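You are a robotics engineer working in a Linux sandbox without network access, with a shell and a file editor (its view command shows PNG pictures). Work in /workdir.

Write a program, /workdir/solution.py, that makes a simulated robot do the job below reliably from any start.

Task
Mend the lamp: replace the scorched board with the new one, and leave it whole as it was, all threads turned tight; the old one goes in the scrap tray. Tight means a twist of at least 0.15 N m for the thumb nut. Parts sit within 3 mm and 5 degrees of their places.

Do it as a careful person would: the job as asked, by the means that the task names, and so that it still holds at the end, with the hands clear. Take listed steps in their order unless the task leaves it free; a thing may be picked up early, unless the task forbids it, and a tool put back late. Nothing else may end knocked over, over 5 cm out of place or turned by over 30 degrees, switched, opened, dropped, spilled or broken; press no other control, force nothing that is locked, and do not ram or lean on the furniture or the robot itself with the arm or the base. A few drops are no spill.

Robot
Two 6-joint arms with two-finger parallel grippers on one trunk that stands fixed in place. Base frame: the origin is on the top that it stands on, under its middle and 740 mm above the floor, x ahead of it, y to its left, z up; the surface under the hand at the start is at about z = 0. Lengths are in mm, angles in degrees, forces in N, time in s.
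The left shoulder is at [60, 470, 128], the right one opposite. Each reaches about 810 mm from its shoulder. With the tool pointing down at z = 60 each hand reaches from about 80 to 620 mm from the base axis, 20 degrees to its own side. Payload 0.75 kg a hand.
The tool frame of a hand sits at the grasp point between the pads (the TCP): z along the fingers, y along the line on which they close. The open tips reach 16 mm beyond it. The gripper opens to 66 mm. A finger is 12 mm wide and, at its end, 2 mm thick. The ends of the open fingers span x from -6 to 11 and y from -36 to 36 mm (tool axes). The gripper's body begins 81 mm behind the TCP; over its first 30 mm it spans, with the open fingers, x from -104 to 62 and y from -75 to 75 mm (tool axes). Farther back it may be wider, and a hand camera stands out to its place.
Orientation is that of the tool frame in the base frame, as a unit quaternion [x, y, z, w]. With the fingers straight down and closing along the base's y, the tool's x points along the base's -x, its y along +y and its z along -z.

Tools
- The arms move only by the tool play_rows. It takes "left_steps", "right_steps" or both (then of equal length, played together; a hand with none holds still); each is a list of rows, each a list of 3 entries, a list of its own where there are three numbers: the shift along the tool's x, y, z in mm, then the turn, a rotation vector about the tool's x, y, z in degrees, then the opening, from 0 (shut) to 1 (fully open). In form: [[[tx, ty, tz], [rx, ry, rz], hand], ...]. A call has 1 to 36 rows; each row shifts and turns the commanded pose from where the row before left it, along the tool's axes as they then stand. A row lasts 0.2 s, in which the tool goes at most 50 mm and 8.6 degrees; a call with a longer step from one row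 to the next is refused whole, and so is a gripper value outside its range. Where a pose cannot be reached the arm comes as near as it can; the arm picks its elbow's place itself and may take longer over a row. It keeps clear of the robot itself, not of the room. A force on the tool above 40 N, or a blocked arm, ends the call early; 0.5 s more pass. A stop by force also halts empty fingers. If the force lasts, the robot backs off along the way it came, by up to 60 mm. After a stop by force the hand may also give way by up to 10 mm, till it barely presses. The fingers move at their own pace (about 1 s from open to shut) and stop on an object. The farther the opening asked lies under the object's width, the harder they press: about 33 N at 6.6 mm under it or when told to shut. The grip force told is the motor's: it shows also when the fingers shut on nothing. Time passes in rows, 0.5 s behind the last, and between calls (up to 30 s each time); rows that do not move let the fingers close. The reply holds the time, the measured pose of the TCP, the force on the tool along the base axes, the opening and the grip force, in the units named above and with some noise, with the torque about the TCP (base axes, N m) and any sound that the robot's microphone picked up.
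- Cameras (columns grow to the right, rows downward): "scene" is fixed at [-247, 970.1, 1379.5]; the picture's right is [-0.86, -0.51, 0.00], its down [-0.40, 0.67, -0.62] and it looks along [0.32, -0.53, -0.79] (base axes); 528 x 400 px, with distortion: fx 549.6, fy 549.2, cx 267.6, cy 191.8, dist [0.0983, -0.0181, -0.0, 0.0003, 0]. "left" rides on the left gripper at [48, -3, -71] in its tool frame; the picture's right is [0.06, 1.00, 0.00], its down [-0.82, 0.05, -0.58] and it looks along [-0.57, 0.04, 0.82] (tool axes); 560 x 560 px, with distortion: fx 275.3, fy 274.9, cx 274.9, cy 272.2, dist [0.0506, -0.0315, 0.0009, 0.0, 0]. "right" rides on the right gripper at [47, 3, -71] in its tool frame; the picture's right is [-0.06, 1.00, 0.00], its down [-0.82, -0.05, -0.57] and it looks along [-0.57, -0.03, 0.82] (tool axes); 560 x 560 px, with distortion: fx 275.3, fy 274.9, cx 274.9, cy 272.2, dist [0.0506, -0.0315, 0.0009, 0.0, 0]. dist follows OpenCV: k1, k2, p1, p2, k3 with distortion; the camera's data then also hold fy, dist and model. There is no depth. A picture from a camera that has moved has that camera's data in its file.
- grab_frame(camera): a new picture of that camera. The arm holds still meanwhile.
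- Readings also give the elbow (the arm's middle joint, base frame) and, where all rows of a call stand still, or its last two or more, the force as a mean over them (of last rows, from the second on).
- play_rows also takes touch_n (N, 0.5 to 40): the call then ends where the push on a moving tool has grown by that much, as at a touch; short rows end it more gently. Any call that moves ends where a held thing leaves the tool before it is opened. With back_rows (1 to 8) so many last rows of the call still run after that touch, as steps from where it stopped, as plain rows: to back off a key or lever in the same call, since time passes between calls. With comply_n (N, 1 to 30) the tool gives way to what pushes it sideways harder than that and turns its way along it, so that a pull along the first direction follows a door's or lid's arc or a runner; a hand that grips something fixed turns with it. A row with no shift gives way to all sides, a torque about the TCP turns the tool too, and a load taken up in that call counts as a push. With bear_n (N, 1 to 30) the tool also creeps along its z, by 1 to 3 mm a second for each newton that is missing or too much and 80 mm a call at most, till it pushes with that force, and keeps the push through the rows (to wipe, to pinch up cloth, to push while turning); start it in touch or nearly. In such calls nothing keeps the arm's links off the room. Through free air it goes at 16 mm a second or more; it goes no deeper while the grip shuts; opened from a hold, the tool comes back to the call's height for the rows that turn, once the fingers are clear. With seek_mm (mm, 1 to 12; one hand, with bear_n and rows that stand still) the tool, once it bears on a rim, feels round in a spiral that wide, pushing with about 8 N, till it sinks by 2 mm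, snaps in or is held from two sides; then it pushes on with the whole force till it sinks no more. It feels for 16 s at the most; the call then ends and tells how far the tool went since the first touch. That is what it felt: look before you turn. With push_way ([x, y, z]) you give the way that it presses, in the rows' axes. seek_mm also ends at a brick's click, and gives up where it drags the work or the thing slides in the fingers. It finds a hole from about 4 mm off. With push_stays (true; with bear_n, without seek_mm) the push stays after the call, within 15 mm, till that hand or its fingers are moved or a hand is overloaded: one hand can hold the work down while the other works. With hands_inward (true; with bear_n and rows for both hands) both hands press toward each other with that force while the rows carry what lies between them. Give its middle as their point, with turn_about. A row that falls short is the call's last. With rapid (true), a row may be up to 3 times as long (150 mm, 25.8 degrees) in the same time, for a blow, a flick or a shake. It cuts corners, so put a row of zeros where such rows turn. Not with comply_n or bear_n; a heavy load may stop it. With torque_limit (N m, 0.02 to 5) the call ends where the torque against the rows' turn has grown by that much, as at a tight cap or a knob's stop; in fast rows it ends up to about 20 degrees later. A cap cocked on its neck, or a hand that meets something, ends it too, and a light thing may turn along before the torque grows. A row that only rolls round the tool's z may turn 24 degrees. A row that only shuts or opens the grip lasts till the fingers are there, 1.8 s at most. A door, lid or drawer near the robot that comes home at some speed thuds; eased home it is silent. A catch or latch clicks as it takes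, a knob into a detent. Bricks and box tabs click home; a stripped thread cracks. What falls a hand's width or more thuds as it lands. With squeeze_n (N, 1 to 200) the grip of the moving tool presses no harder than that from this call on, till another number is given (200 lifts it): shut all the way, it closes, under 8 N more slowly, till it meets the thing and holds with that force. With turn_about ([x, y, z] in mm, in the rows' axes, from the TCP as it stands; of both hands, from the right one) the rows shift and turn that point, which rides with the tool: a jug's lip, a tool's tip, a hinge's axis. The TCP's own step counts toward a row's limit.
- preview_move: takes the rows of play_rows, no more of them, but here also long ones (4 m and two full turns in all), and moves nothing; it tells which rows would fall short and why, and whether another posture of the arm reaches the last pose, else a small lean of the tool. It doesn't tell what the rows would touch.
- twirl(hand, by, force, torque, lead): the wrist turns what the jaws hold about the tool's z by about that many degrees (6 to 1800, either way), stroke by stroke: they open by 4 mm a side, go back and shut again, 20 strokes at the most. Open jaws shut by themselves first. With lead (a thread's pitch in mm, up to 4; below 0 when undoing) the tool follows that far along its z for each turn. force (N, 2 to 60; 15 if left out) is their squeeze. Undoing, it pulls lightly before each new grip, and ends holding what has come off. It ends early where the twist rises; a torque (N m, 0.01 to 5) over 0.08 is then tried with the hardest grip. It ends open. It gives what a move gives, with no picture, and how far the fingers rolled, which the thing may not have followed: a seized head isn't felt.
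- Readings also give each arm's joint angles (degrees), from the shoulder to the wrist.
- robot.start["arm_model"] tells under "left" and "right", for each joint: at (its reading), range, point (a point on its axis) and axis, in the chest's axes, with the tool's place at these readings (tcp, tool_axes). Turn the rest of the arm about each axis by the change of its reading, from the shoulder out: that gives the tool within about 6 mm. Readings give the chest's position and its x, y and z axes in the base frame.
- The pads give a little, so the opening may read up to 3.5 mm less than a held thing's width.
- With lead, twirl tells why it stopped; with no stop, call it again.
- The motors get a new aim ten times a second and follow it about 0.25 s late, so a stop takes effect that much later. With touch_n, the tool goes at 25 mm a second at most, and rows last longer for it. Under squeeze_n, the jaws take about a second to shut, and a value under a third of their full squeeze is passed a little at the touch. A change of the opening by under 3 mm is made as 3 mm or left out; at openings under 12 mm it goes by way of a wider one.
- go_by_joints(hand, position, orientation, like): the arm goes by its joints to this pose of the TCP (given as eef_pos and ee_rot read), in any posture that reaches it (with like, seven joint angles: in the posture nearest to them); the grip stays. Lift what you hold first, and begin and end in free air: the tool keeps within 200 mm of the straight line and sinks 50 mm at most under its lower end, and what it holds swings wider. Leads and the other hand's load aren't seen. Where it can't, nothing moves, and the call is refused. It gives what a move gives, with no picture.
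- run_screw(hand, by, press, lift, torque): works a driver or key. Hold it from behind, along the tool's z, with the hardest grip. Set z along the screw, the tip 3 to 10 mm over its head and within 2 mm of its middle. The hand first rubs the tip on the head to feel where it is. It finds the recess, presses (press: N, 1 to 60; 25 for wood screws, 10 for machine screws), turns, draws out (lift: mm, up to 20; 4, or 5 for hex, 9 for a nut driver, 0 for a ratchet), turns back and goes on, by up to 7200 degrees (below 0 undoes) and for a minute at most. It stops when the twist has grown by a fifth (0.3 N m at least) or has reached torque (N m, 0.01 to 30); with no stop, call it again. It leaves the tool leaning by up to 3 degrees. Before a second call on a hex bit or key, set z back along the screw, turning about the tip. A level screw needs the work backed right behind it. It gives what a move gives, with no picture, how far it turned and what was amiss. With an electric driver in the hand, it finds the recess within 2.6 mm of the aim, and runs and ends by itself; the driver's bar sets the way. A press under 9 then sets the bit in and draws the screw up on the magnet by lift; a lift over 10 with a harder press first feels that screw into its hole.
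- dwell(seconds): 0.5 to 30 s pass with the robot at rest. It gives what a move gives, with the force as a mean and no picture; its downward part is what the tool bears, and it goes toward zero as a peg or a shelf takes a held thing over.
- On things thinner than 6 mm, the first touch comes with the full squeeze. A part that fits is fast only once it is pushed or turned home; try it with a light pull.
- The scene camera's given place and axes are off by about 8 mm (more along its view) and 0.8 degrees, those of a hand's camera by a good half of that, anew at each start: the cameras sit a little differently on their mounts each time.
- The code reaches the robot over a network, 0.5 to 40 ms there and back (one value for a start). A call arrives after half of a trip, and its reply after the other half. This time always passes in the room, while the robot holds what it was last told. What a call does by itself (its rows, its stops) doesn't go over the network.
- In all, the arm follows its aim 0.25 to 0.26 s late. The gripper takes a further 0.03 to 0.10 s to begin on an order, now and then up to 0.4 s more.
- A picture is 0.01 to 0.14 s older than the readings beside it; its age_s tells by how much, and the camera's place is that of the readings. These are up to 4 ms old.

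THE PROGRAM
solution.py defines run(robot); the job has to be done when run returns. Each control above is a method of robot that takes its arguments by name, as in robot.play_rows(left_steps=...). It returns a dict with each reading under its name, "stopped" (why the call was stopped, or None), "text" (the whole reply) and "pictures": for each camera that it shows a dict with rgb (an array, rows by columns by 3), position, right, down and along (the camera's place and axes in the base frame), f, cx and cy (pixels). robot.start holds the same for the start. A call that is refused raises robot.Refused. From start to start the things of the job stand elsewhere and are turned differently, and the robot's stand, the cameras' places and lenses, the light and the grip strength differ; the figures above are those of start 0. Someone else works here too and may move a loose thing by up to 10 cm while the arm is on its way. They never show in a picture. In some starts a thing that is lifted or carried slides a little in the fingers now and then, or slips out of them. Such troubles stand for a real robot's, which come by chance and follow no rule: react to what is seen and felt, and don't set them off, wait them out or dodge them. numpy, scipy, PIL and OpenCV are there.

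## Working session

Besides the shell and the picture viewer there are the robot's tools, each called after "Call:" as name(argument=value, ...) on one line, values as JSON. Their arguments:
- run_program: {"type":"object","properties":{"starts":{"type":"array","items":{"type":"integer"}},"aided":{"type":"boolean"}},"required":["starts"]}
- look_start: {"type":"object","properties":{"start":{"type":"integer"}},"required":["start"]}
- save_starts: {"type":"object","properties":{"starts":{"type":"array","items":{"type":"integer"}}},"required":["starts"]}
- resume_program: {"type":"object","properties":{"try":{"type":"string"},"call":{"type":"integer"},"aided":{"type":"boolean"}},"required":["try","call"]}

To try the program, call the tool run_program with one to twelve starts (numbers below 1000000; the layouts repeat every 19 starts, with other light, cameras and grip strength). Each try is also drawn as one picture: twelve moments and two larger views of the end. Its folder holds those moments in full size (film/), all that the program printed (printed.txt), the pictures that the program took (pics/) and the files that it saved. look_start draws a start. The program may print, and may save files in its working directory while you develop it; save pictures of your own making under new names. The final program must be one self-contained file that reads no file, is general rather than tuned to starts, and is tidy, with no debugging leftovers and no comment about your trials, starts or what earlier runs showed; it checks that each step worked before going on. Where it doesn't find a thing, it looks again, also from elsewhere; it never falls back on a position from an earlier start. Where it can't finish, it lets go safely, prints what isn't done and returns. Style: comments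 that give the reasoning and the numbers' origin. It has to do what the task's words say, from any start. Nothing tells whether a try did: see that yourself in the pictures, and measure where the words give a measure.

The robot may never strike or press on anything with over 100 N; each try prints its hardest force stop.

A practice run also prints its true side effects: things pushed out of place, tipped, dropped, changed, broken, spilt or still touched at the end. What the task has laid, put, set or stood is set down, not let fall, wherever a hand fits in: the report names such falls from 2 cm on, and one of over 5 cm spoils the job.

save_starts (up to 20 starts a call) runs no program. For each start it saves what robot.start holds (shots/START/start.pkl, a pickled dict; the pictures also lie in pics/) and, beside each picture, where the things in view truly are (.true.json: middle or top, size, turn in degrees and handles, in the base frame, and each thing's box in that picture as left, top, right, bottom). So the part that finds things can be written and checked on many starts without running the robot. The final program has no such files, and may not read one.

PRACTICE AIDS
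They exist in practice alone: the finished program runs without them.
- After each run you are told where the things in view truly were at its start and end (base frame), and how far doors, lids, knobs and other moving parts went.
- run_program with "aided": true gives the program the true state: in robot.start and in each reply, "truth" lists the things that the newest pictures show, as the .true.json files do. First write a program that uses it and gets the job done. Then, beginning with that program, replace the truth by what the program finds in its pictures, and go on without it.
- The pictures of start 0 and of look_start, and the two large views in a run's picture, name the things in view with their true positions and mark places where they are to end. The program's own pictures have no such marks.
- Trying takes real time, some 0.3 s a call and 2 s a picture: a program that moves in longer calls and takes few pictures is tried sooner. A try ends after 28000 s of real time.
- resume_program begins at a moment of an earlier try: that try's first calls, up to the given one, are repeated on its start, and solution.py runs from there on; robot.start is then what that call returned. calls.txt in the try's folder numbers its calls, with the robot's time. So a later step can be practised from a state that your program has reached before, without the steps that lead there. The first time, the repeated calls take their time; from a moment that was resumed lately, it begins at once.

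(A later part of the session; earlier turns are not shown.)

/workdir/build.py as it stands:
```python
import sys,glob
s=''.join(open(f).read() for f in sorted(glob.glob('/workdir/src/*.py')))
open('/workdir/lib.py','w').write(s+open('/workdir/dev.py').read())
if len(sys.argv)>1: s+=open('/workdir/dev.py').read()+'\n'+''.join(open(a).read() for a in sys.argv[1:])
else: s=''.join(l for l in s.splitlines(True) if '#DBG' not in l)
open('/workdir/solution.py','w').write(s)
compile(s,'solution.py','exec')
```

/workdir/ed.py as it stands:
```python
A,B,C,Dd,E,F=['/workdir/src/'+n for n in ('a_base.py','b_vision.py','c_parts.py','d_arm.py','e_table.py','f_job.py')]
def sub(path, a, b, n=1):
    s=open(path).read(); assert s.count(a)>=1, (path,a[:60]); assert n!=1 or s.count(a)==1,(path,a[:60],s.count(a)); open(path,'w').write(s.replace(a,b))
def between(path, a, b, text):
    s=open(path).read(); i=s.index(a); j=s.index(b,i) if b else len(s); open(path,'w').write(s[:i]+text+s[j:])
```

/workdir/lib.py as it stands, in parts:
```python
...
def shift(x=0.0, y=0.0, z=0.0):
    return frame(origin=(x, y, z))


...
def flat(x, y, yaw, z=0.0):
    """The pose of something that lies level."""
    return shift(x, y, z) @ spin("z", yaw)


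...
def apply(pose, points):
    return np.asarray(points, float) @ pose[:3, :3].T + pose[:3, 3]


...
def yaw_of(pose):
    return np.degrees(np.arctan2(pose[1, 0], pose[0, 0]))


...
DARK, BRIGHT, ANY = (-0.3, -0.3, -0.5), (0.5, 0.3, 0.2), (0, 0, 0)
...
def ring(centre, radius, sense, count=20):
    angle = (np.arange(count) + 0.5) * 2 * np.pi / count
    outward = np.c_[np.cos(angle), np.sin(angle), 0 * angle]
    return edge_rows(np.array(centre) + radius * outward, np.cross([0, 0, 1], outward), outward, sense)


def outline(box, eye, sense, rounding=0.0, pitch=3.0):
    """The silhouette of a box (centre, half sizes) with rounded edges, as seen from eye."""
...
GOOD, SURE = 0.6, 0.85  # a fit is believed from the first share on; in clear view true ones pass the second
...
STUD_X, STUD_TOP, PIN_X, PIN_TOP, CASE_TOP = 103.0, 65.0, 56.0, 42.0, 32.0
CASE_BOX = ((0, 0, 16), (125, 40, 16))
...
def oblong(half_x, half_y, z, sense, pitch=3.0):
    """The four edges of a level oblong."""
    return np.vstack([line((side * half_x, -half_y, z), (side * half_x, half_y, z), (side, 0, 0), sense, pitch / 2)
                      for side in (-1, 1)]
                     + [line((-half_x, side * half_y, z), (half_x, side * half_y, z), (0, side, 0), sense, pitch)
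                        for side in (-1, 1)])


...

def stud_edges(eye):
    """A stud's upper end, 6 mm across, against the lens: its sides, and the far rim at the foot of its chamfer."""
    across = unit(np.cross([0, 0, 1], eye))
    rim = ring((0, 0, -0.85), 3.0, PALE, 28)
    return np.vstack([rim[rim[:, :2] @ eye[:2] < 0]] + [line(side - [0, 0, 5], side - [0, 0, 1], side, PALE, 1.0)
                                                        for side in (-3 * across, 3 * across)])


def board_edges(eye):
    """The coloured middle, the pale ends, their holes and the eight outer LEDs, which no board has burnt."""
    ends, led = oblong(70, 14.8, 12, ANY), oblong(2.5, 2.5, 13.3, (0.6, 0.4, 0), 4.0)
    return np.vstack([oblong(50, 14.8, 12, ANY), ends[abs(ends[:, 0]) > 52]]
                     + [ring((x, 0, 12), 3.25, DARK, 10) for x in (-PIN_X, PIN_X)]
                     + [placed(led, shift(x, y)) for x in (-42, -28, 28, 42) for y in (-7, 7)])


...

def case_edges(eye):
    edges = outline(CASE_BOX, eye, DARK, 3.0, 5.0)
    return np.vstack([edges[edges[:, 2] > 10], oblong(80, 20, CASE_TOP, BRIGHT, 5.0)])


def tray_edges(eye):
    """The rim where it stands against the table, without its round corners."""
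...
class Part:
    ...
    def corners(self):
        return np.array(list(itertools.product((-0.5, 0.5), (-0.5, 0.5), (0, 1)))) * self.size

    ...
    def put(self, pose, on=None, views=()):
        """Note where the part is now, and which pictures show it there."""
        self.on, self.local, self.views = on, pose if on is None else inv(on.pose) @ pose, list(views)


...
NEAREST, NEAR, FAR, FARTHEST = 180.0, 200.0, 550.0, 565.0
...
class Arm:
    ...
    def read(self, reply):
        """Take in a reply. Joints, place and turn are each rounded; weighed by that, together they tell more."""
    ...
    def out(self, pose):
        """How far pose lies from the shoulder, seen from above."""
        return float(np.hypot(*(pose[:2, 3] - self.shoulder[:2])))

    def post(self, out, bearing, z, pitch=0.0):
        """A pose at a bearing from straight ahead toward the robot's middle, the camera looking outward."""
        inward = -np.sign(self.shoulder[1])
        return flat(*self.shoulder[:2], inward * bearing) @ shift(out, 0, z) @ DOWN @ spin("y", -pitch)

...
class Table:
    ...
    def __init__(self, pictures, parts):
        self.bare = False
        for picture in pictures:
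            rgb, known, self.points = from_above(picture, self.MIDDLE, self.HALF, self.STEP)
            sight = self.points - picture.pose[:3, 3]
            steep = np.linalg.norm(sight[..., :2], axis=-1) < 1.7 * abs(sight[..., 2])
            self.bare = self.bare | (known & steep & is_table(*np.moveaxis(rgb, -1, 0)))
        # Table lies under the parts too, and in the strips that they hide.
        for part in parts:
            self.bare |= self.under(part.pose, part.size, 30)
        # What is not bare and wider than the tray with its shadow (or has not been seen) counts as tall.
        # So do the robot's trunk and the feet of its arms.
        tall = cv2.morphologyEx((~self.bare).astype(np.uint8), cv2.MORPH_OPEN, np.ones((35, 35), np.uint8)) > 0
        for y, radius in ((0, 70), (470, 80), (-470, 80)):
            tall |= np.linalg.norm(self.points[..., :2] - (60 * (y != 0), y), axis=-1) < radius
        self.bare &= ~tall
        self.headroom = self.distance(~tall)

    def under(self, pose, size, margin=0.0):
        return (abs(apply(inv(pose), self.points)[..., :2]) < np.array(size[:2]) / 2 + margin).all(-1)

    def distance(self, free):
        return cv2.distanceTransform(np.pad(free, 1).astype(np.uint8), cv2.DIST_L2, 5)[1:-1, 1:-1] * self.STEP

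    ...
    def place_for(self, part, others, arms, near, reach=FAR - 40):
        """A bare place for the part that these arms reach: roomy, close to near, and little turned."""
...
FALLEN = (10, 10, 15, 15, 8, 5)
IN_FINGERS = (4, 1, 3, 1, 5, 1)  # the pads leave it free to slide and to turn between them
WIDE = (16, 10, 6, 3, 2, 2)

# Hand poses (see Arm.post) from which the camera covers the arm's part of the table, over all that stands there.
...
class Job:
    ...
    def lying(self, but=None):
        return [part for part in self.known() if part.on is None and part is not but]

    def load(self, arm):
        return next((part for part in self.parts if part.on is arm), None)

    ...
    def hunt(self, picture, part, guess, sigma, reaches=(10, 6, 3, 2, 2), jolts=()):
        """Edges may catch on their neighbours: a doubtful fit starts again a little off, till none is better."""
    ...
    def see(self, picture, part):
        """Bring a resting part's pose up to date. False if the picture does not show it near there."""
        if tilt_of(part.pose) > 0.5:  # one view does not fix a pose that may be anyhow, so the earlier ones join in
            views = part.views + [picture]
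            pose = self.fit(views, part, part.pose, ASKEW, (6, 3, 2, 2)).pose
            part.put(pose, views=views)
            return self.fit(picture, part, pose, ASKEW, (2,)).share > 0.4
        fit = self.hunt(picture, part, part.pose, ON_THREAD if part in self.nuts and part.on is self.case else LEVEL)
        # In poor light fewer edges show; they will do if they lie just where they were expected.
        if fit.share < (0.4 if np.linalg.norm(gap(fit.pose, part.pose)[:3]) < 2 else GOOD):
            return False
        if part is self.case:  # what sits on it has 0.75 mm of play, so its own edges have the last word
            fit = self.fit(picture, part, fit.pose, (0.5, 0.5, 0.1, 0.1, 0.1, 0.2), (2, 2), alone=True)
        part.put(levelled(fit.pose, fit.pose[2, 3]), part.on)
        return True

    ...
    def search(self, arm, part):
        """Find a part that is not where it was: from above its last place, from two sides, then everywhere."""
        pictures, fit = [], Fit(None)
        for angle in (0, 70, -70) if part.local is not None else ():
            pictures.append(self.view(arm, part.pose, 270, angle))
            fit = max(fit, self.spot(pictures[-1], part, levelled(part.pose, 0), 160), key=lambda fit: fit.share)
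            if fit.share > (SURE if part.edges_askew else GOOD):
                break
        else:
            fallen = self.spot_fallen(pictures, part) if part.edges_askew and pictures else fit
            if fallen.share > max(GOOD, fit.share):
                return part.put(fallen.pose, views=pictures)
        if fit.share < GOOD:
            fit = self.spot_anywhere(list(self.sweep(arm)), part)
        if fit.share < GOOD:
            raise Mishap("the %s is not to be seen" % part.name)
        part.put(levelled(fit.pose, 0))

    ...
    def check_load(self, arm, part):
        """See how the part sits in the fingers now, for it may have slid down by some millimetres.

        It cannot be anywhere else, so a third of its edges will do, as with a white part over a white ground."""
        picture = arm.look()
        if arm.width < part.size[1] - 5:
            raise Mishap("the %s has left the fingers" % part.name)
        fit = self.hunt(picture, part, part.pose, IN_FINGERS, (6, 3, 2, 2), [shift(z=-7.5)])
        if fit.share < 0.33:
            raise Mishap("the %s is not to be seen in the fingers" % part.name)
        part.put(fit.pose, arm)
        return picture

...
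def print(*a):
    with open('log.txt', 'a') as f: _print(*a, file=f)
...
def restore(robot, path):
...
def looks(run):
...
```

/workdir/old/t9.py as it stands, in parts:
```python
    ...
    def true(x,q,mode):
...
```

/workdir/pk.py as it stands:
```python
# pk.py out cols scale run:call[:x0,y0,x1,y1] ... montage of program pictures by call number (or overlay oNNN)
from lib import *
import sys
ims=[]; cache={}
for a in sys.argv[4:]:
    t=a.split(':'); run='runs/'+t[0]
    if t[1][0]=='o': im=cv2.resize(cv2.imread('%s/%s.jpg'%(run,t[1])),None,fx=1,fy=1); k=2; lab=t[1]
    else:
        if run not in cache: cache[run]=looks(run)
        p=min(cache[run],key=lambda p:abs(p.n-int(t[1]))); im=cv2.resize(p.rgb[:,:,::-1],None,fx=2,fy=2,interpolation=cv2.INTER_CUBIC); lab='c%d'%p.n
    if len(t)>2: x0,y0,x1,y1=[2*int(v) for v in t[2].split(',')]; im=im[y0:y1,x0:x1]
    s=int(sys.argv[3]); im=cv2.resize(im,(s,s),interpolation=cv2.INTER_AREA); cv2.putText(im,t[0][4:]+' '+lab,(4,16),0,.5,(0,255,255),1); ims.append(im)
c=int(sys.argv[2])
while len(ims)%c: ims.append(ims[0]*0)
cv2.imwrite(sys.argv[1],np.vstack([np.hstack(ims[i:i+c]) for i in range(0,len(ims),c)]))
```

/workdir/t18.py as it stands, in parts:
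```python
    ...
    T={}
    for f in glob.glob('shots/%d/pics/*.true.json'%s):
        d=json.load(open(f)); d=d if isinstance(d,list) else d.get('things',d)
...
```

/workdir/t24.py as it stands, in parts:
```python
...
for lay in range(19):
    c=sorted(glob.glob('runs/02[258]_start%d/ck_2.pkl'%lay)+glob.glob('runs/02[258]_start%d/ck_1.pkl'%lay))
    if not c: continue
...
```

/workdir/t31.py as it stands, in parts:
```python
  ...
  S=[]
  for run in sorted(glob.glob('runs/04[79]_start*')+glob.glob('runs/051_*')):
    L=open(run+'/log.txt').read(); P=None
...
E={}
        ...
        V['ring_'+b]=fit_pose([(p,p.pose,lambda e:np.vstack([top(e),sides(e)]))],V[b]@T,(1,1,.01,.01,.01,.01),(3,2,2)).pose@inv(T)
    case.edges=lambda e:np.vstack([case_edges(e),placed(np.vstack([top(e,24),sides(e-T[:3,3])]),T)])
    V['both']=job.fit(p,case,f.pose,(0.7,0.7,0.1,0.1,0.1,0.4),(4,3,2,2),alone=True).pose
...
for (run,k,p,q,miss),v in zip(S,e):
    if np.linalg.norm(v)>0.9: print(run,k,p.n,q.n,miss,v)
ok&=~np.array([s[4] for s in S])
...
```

View /workdir/v/a.png

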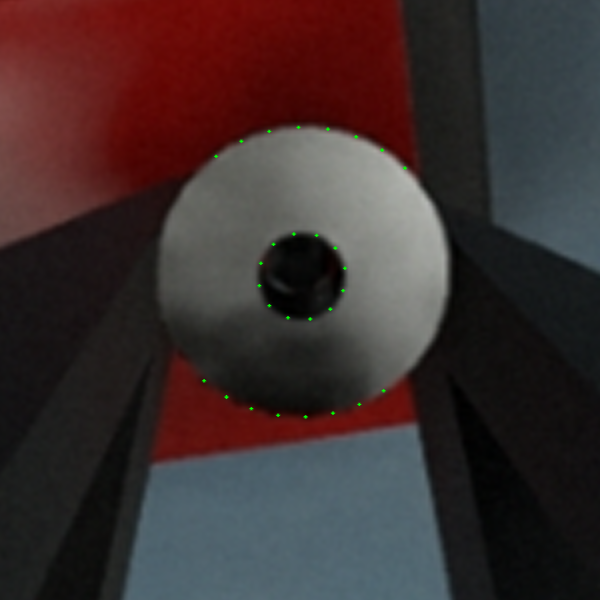

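```bash
cd /workdir; python3 - <<'E'
from ed import *
between(C,'def stud_edges(eye):','def board_edges(eye):','')
sub(C,'''def case_edges(eye):
    edges = outline(CASE_BOX, eye, DARK, 3.0, 5.0)
    return np.vstack([edges[edges[:, 2] > 10], oblong(80, 20, CASE_TOP, BRIGHT, 5.0)])
''','''def case_edges(eye):
    """Its outline, the pale plate inside and, from close by, the flat end of a stud."""
    edges = outline(CASE_BOX, eye, DARK, 3.0, 5.0)
    studs = [ring(tip, 2.15, ANY, 24) for tip in ((-STUD_X, 0, STUD_TOP), (STUD_X, 0, STUD_TOP)) if np.linalg.norm(eye - tip) < 140]
    return np.vstack([edges[edges[:, 2] > 10], oblong(80, 20, CASE_TOP, BRIGHT, 5.0)] + studs)
''')
sub(F,'(0.5, 0.5, 0.1, 0.1, 0.1, 0.2), (2, 2), alone=True)','(0.7, 0.7, 0.1, 0.1, 0.1, 0.4), (4, 3, 2, 2), alone=True)')
sub(F,'''        if fit.share < 0.33:
''','''        if fit.share < GOOD:
            tipped = self.hunt(picture, part, part.pose, TIPPED)
            fit = tipped if tipped.share > GOOD else fit
        if fit.share < (0.5 if part in self.nuts else 0.33):
''')
sub(F,'''IN_FINGERS = (4, 1, 3, 1, 5, 1)  # the pads leave it free to slide and to turn between them
''','''IN_FINGERS = (4, 1, 3, 1, 5, 1)  # the pads leave it free to slide and to turn between them
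TIPPED = (5, 1, 4, 1, 20, 1)  # as when it was pushed against a stud
''')
s=open('t31.py').read()
s=s.replace("glob.glob('runs/051_*'))","glob.glob('runs/05[12]_*'))").replace("    case.edges=lambda","    V['new']=(job.see(p,case),case.pose)[1]\n    0 and lambda").replace("if np.linalg.norm(v)>0.9: print(run,k,p.n,q.n,miss,v)","pass")
s+="for s,a,b in zip(S,E['all'],E['new']):\n    if '243' in s[0] or '228' in s[0]: print(s[:2],a,b)\n"
open('t31.py','w').write(s)
E
rm peeks.pkl; python3 build.py full.py; python3 t31.py | tail -n +9; cat runs/04[79]_*/log.txt runs/051_*/log.txt | grep -E "fit [0-9]+ c[0-9]+ (first|second) nut" | awk '$7<33 && $6>0.3{print $6}' | sort -n | head -40 | tr '\n' ' '
python3 - <<'E'
from lib import *
import glob,re
for run in sorted(glob.glob('runs/04[79]_start*')):
    last=None; out=[]; L=open(run+'/log.txt').read(); steps=[(int(b),int(a)) for a,b in re.findall(r'STEP (\d+) .* call (\d+)',L)]
    with open(run+'/looks.pkl','rb') as f:
        while True:
            try: k,side,pose,hand,w,j,tr=pickle.load(f)
            except EOFError: break
            for t in tr:
                if t['name']=='leaflet':
                    c=np.r_[t['centre'][:2],t['yaw']]
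                    if last is not None and abs(c-last[0]).max()>1.5: out.append((last[1],k,max(s for n,s in steps if n<=k),(c-last[0]).tolist()))
                    last=(c,k)
    if out: print(run,int(run[-3:])%19,out)
E
```

```text
0.31 0.31 0.32 0.33 0.33 0.35 0.38 0.39 0.4 0.42 0.42 0.45 0.5 0.5 0.51 0.52 0.53 0.53 0.54 0.54 0.54 0.56 0.56 0.57 0.58 0.58 0.58 0.59 0.59 0.59 0.6 0.6 0.6 0.6 0.6 0.6 0.61 0.61 0.61 0.61 runs/049_start224 15 [(182, 187, 3, [13.0, 9.0, -4.0])]  File "/workdir/t31.py", line 28
    0 and lambda e:np.vstack([case_edges(e),placed(np.vstack([top(e,24),sides(e-T[:3,3])]),T)])
          ^^^^^^
SyntaxError: invalid syntax
```

```bash
cd /workdir; sed -i '/0 and lambda/d' t31.py; python3 t31.py | tail -n +9; awk '/STEP 3/{f=1} /STEP 4/{f=0} f' runs/049_start224/log.txt | cut -c1-120; sed -n 176,190p runs/049_start224/calls.txt | tr '\n' ';'; python3 -c "
from lib import *
for p in looks('runs/049_start224'):
    if 170<p.n<200: print(p.n, p.hand[:3,3].round(1), round(yaw_of(p.hand)), p.width)
"; python3 pk.py v/a.png 3 480 049_start224:182 049_start224:187 049_start224:189; python3 -c "
import cv2,numpy as np
a=cv2.imread('v/a.png'); m=cv2.imread('runs/049_start224/map.png'); m=cv2.resize(m,None,fx=480/m.shape[0],fy=480/m.shape[0],interpolation=0); cv2.imwrite('v/a.png',np.hstack([a,m[:480]]))"
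```

```text
all [0.25 0.04] [0.66 0.54] [1.3  1.37 1.4  1.42 1.49 1.82]
now [0.16 0.1 ] [0.5  0.32] [0.96 1.07 1.18 1.19 1.22 1.38]
wide [0.19 0.09] [0.49 0.28] [0.94 1.05 1.16 1.18 1.23 1.49]
ring_now [0.13 0.12] [0.5  0.23] [0.86 0.98 1.12 1.27 1.28 1.47]
ring_wide [0.17 0.12] [0.49 0.24] [0.94 0.95 1.16 1.3  1.31 1.53]
new [0.19 0.08] [0.48 0.29] [0.98 1.04 1.15 1.16 1.23 1.48]
both [0.19 0.09] [0.49 0.28] [0.94 1.05 1.16 1.18 1.23 1.49]
z [-0.24  0.  ] [0.46 0.  ] [0.91 0.93 0.99 1.15 1.2  1.34]
('runs/049_start228', 9) [1.32 0.24] [0.58 0.27]
('runs/049_start228', 10) [-3.2 -1.8] [-2.99 -2.27]
('runs/052_start243', 9) [ 0.44 -0.1 ] [ 0.33 -0.17]
STEP 3 take off the lens call 170 t 258
CHECKPOINT 3 call 170 t 258.2
    fit 213 c175 lens 0.97 154 [ 0.17 -2.06  0.08  0.   -0.02 -0.93] 0.02s
    fit 214 c177 lens 0.97 176 [ 0.17 -0.1   0.39  0.01 -0.03  0.02] 0.02s
lift lens [ 0.5   0.18 10.52  0.02 -0.1  -0.01] [1.1, -1.6, -6.7]
    fit 215 c182 lens 0.98 164 [-0.04  0.11 -0.14  0.08 -0.04 -0.02] 0.02s
    fit 216 c187 lens 0.98 167 [ 0.1  -0.08  0.12  0.04 -1.9  -0.33] 0.02s
    fit 217 c189 lens 0.98 166 [ 0.   -0.01  0.    0.03 -0.01 -0.01] 0.02s
lower lens 6 [4.25 4.3 ] [ 0.79  1.07  1.73 -0.1  -0.15  0.16]
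    fit 218 c191 lens 0.98 166 [-0.01  0.02  0.02  0.02 -0.02  0.02] 0.02s
lower lens -1.5 [0.49 1.19] [-0.92  1.01 -0.84 -0.06  0.32  0.2 ]
    fit 219 c194 lens 0.99 149 [-0.29 -1.36  0.81 -0.01 -0.1  -0.13] 0.03s
176 267.6 s play_rows;177 267.6 s grab_frame;178 268.5 s play_rows;179 270.0 s play_rows;180 271.9 s play_rows;181 273.8 s play_rows;182 273.8 s grab_frame;183 274.8 s play_rows;184 280.6 s play_rows;185 281.3 s go_by_joints;186 283.4 s play_rows;187 283.4 s grab_frame;188 285.8 s play_rows;189 285.8 s grab_frame;190 287.2 s play_rows;175 [310.6 128.1 117.3] 61 66.0
177 [308.9 128.6  68.6] 60 66.0
182 [308.2 129.9 107. ] 60 51.1
187 [479.4 469.9  47.9] -120 51.1
189 [479.4 469.2  22.3] -120 51.1
191 [481.  469.3  18.9] -120 51.1
194 [481.8 471.7  61.5] -120 66.0
```

View /workdir/v/a.png

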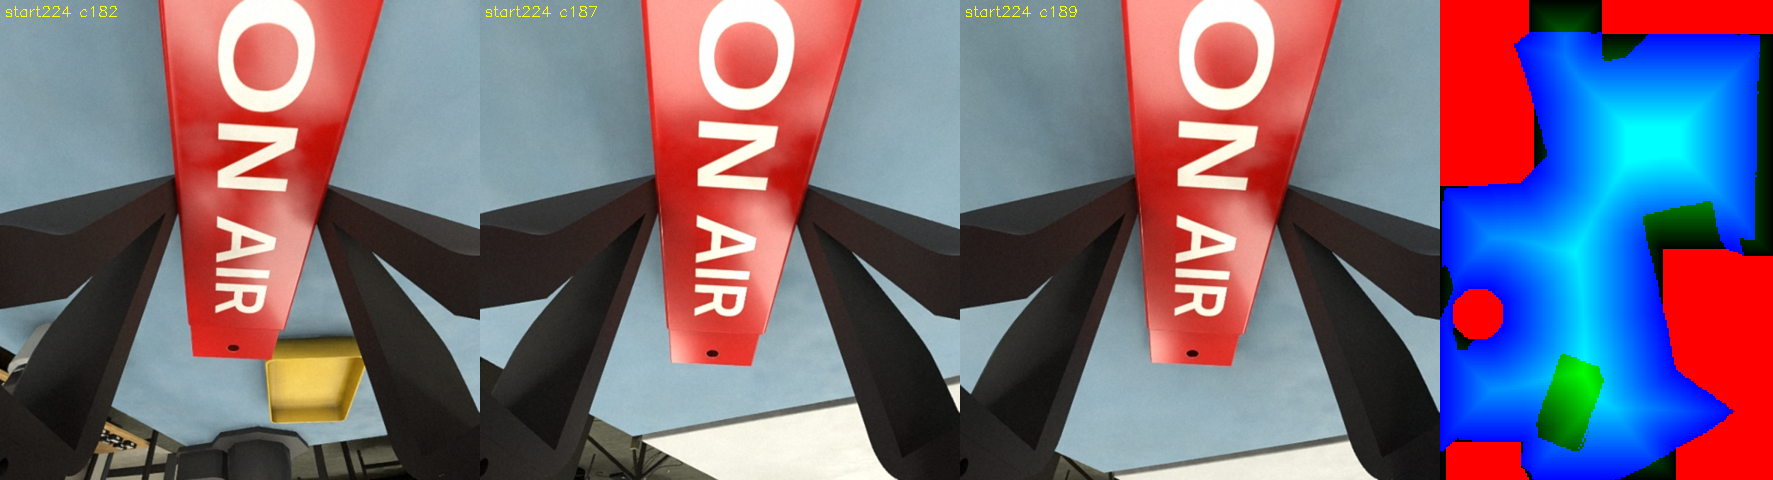

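```bash
cd /workdir; python3 - <<'E'
from ed import *
sub(E,'''        tall = cv2.morphologyEx((~self.bare).astype(np.uint8), cv2.MORPH_OPEN, np.ones((35, 35), np.uint8)) > 0
''','''        core = self.distance(np.pad(~self.bare, 20, constant_values=True))[20:-20, 20:-20] > 80
        tall = ~self.bare & (self.distance(np.pad(~core, 30, constant_values=True))[30:-30, 30:-30] < 125)
''')
E
python3 build.py full.py; cat t24.py; cat > t32.py <<'E'
from lib import *
import glob,json
class R: pass
ims=[]; seen=set()
for run in sorted(glob.glob('runs/04[79]_start*')+glob.glob('runs/051_*'))[::-1]:
    lay=int(run[-3:])%19
    if lay in seen: continue
    seen.add(lay)
    job=restore(R(),run+'/ck_1.pkl'); t=job.table
    core=t.distance(np.pad(~t.bare,20,constant_values=True))[20:-20,20:-20]>80
    tall=~t.bare&(t.distance(np.pad(~core,30,constant_values=True))[30:-30,30:-30]<125)
    old=t.headroom==0
    im=np.dstack([t.bare*200,(~t.bare&~tall)*200+old*90,tall*255]).astype(np.uint8).copy()
    for f in glob.glob('shots/%d/pics/*.true.json'%lay)+glob.glob('shots/%d/pics/*.true.json'%(100+(lay-100)%19)):
        for x in json.load(open(f))['things']:
            if x['name']=='leaflet':
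                c=apply(flat(*x['centre'][:2],x['yaw']),np.array([[-1,-1,0],[-1,1,0],[1,1,0],[1,-1,0]])*np.array(x['size'])/2)
                cv2.polylines(im,[np.round((c[:,:2]-t.points[0,0,:2])/5).astype(np.int32)],True,(255,255,255))
    im=im[::-1].copy(); cv2.putText(im,str(lay),(2,14),0,.5,(255,255,255)); ims.append(im)
while len(ims)%7: ims.append(ims[0]*0)
cv2.imwrite('v/a.png',np.vstack([np.hstack(ims[i:i+7]) for i in range(0,len(ims),7)]))
E
python3 t32.py
```

```text
# offline parking plan for every layout
from lib import *
import glob
class R: pass
ims=[]
for lay in range(19):
    c=sorted(glob.glob('runs/02[258]_start%d/ck_2.pkl'%lay)+glob.glob('runs/02[258]_start%d/ck_1.pkl'%lay))
    if not c: continue
    r=R(); job=restore(r,c[-1]); T=job.table
    between=Part("b", [((0, 0, 0), (130, 110, 0))], None, 180); between.put(shift(250))
    for n,p in zip(job.nuts,(0,1)): n.on,n.local=job.case,job.seats[n]
    out=[]
    try:
        for part,o,b in ((job.nuts[0],270,-10),(job.nuts[1],270,-10),(job.lens,420,0),(job.reflector,360,25)):
            pl=T.place_for(part,job.lying()+[between],[job.left],job.left.post(o,b,0)); part.put(pl); out.append((int(pl[0,3]),int(pl[1,3])))
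        pl=T.place_for(job.old,job.lying(),[job.left,job.right],shift(250),FARTHEST-10); job.old.put(pl); out.append((int(pl[0,3]),int(pl[1,3])))
    except Mishap as m: out.append(m)
    print(lay,c[-1][5:],out,[len(job.grips(job.left,p,p.pose)) for p in job.lying() if p not in (job.case,job.tray)])
    im=np.dstack([T.bare*160]*3).astype(np.uint8); im[T.headroom==0]=(0,0,120)
    for p,col in zip(job.parts,[(0,0,0),(0,80,160),(0,200,0),(255,255,255),(0,0,255),(0,255,255),(255,0,255),(255,0,255)]):
        if p.local is not None and p.on is None: im[T.under(p.pose,p.size)]=col if p is not job.case else (255,100,0)
    im=np.ascontiguousarray(im[::-1][:200,10:170]); im=cv2.resize(im,None,fx=1.6,fy=1.6,interpolation=cv2.INTER_NEAREST); cv2.putText(im,str(lay),(3,15),0,.5,(0,255,0),1); ims.append(im)
while len(ims)%6: ims.append(ims[0]*0)
cv2.imwrite('v/a.png',np.vstack([np.hstack(ims[i:i+6]) for i in range(0,len(ims),6)]))
```

View /workdir/v/a.png

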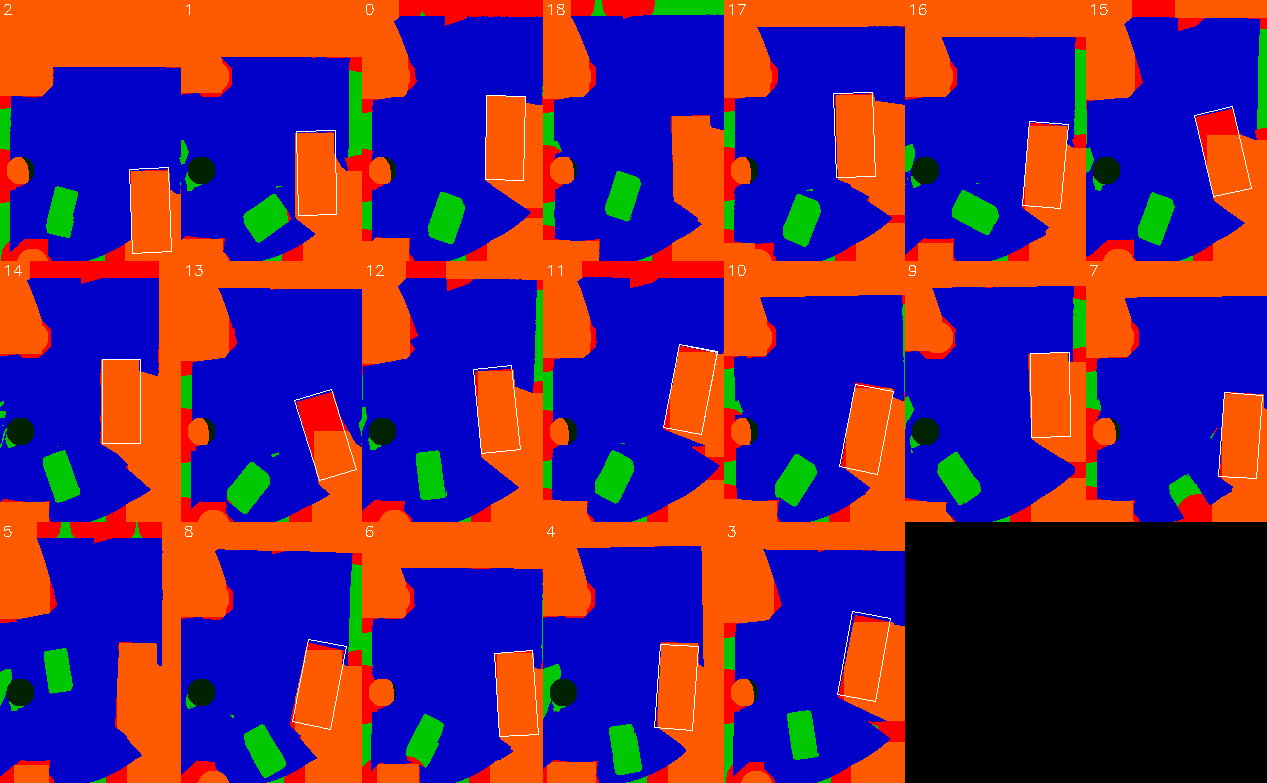

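```bash
cd /workdir; python3 - <<'E'
from ed import *
between(E,'''        # What is not bare and wider''','''        for y, radius in''','''        # What is not bare (or has not been seen) counts as tall where it is over 160 mm wide, which the tray with
        # its shadow is not; 125 mm from there takes in the corners. So do the robot's trunk and the feet of its arms.
        core = self.distance(~self.bare) > 80
        tall = ~self.bare & (self.distance(~core) < 125)
''')
E
python3 build.py full.py; cat > t33.py <<'E'
from lib import *
import glob,json
class R: pass
ims=[]; seen=set()
for run in sorted(glob.glob('runs/04[79]_start*')+glob.glob('runs/051_*'))[::-1]:
    lay=int(run[-3:])%19
    if lay in seen: continue
    seen.add(lay)
    job=restore(R(),run+'/ck_2.pkl'); T=job.table
    tall=~T.bare&(T.distance(~(T.distance(~T.bare)>80))<125)|(T.headroom==0)&(np.linalg.norm(T.points[...,:2],axis=-1)<70)
    T.headroom=T.distance(~tall)
    for n in job.nuts: n.on,n.local=job.case,job.seats[n]
    out=[]; frm=[]
    try:
        for part,o,b in ((job.nuts[0],270,-10),(job.nuts[1],270,-10),(job.lens,420,0),(job.reflector,360,25)):
            pl=T.place_for(part,job.lying()+[job.between],[job.left],job.left.post(o,b,0)); part.put(pl); out.append((int(pl[0,3]),int(pl[1,3])))
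        pl=T.place_for(job.old,job.lying(),[job.left,job.right],shift(250),FARTHEST-10); job.old.put(pl); out.append((int(pl[0,3]),int(pl[1,3])))
    except Mishap as m: out.append(m); print(lay,out)
    im=np.dstack([T.bare*160]*3).astype(np.uint8); im[T.headroom==0]=(0,0,120)
    for p,col in zip(job.parts,[(255,100,0),(0,80,160),(0,200,0),(255,255,255),(0,0,255),(0,255,255),(255,0,255),(255,0,255)]):
        if p.local is not None and p.on is None: im[T.under(p.pose,p.size)]=col
    im=np.ascontiguousarray(im[::-1][:200,10:170]); im=cv2.resize(im,None,fx=1.3,fy=1.3,interpolation=cv2.INTER_NEAREST); cv2.putText(im,str(lay),(3,15),0,.5,(0,255,0),1); ims.append(im)
while len(ims)%7: ims.append(ims[0]*0)
cv2.imwrite('v/a.png',np.vstack([np.hstack(ims[i:i+7]) for i in range(0,len(ims),7)]))
E
python3 t33.py
```

```text
(no output)
```

View /workdir/v/a.png

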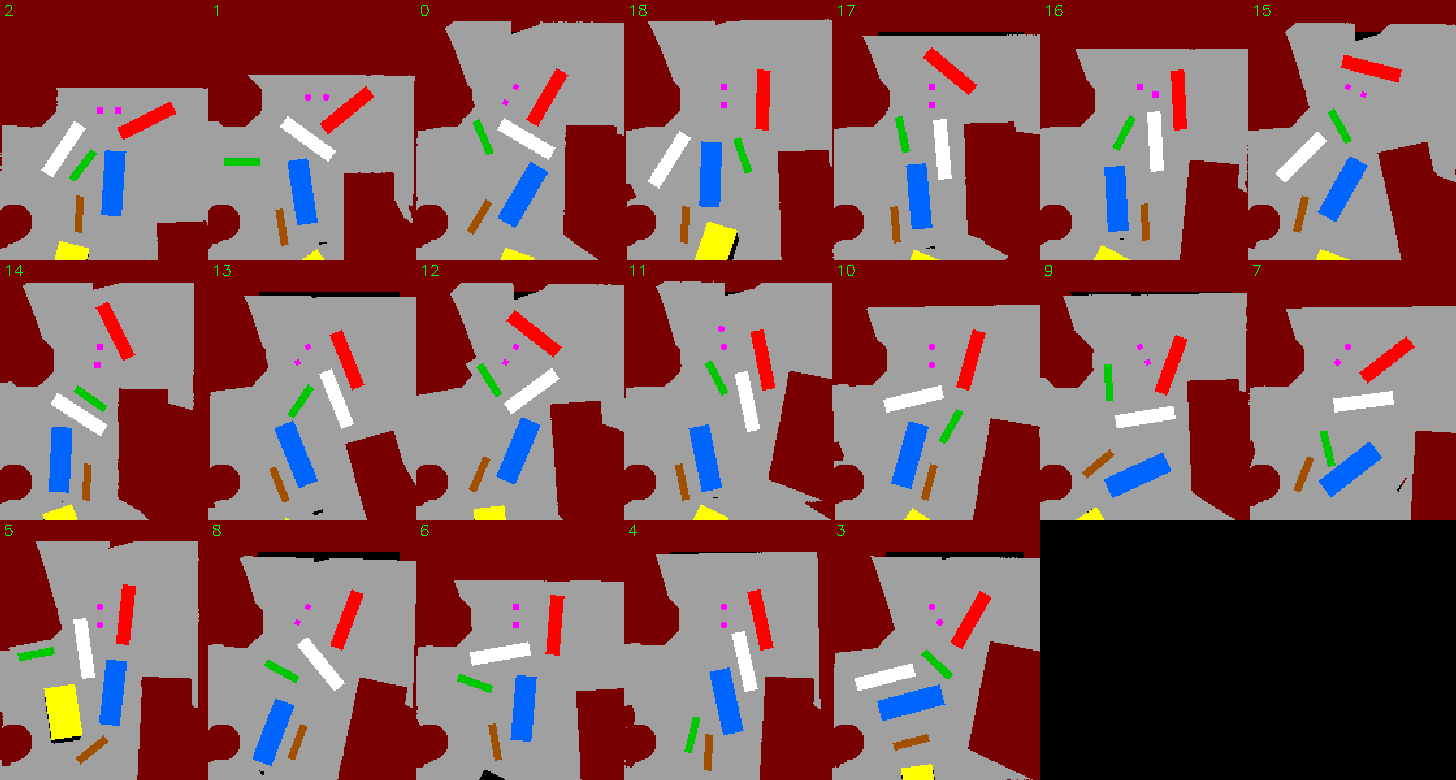

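```bash
cd /workdir; ls; wc -l src/*.py; cat build.py
```

```text
build.py
dev.py
dl.sh
dr.sh
dr2.sh
drop.py
drop2.py
ed.py
fit.py
fits.pkl
full.py
kin.py
lg.py
lib.py
mont.py
o.py
old
peeks.pkl
pics
pk.py
rs.sh
runs
shots
solution.py
src
start0
t1.py
t10.py
t11.py
t12.py
t13.py
t14.py
t15.py
t16.py
t17.py
t18.py
t19.py
t2.py
t20.py
t21.py
t22.py
t23.py
t24.py
t25.py
t26.py
t27.py
t28.py
t29.py
t3.py
t30.py
t31.py
t32.py
t33.py
t4.py
t5.py
t6.py
t7.py
t8.py
t9.py
v
x1.py
x2.py
x3.py
x4.py
x5.py
x5lib.py
x6.py
x7.py
x8.py
x9.py
   98 src/a_base.py
  255 src/b_vision.py
  167 src/c_parts.py
  297 src/d_arm.py
   79 src/e_table.py
  738 src/f_job.py
 1634 total
import sys,glob
s=''.join(open(f).read() for f in sorted(glob.glob('/workdir/src/*.py')))
open('/workdir/lib.py','w').write(s+open('/workdir/dev.py').read())
if len(sys.argv)>1: s+=open('/workdir/dev.py').read()+'\n'+''.join(open(a).read() for a in sys.argv[1:])
else: s=''.join(l for l in s.splitlines(True) if '#DBG' not in l)
open('/workdir/solution.py','w').write(s)
compile(s,'solution.py','exec')
```

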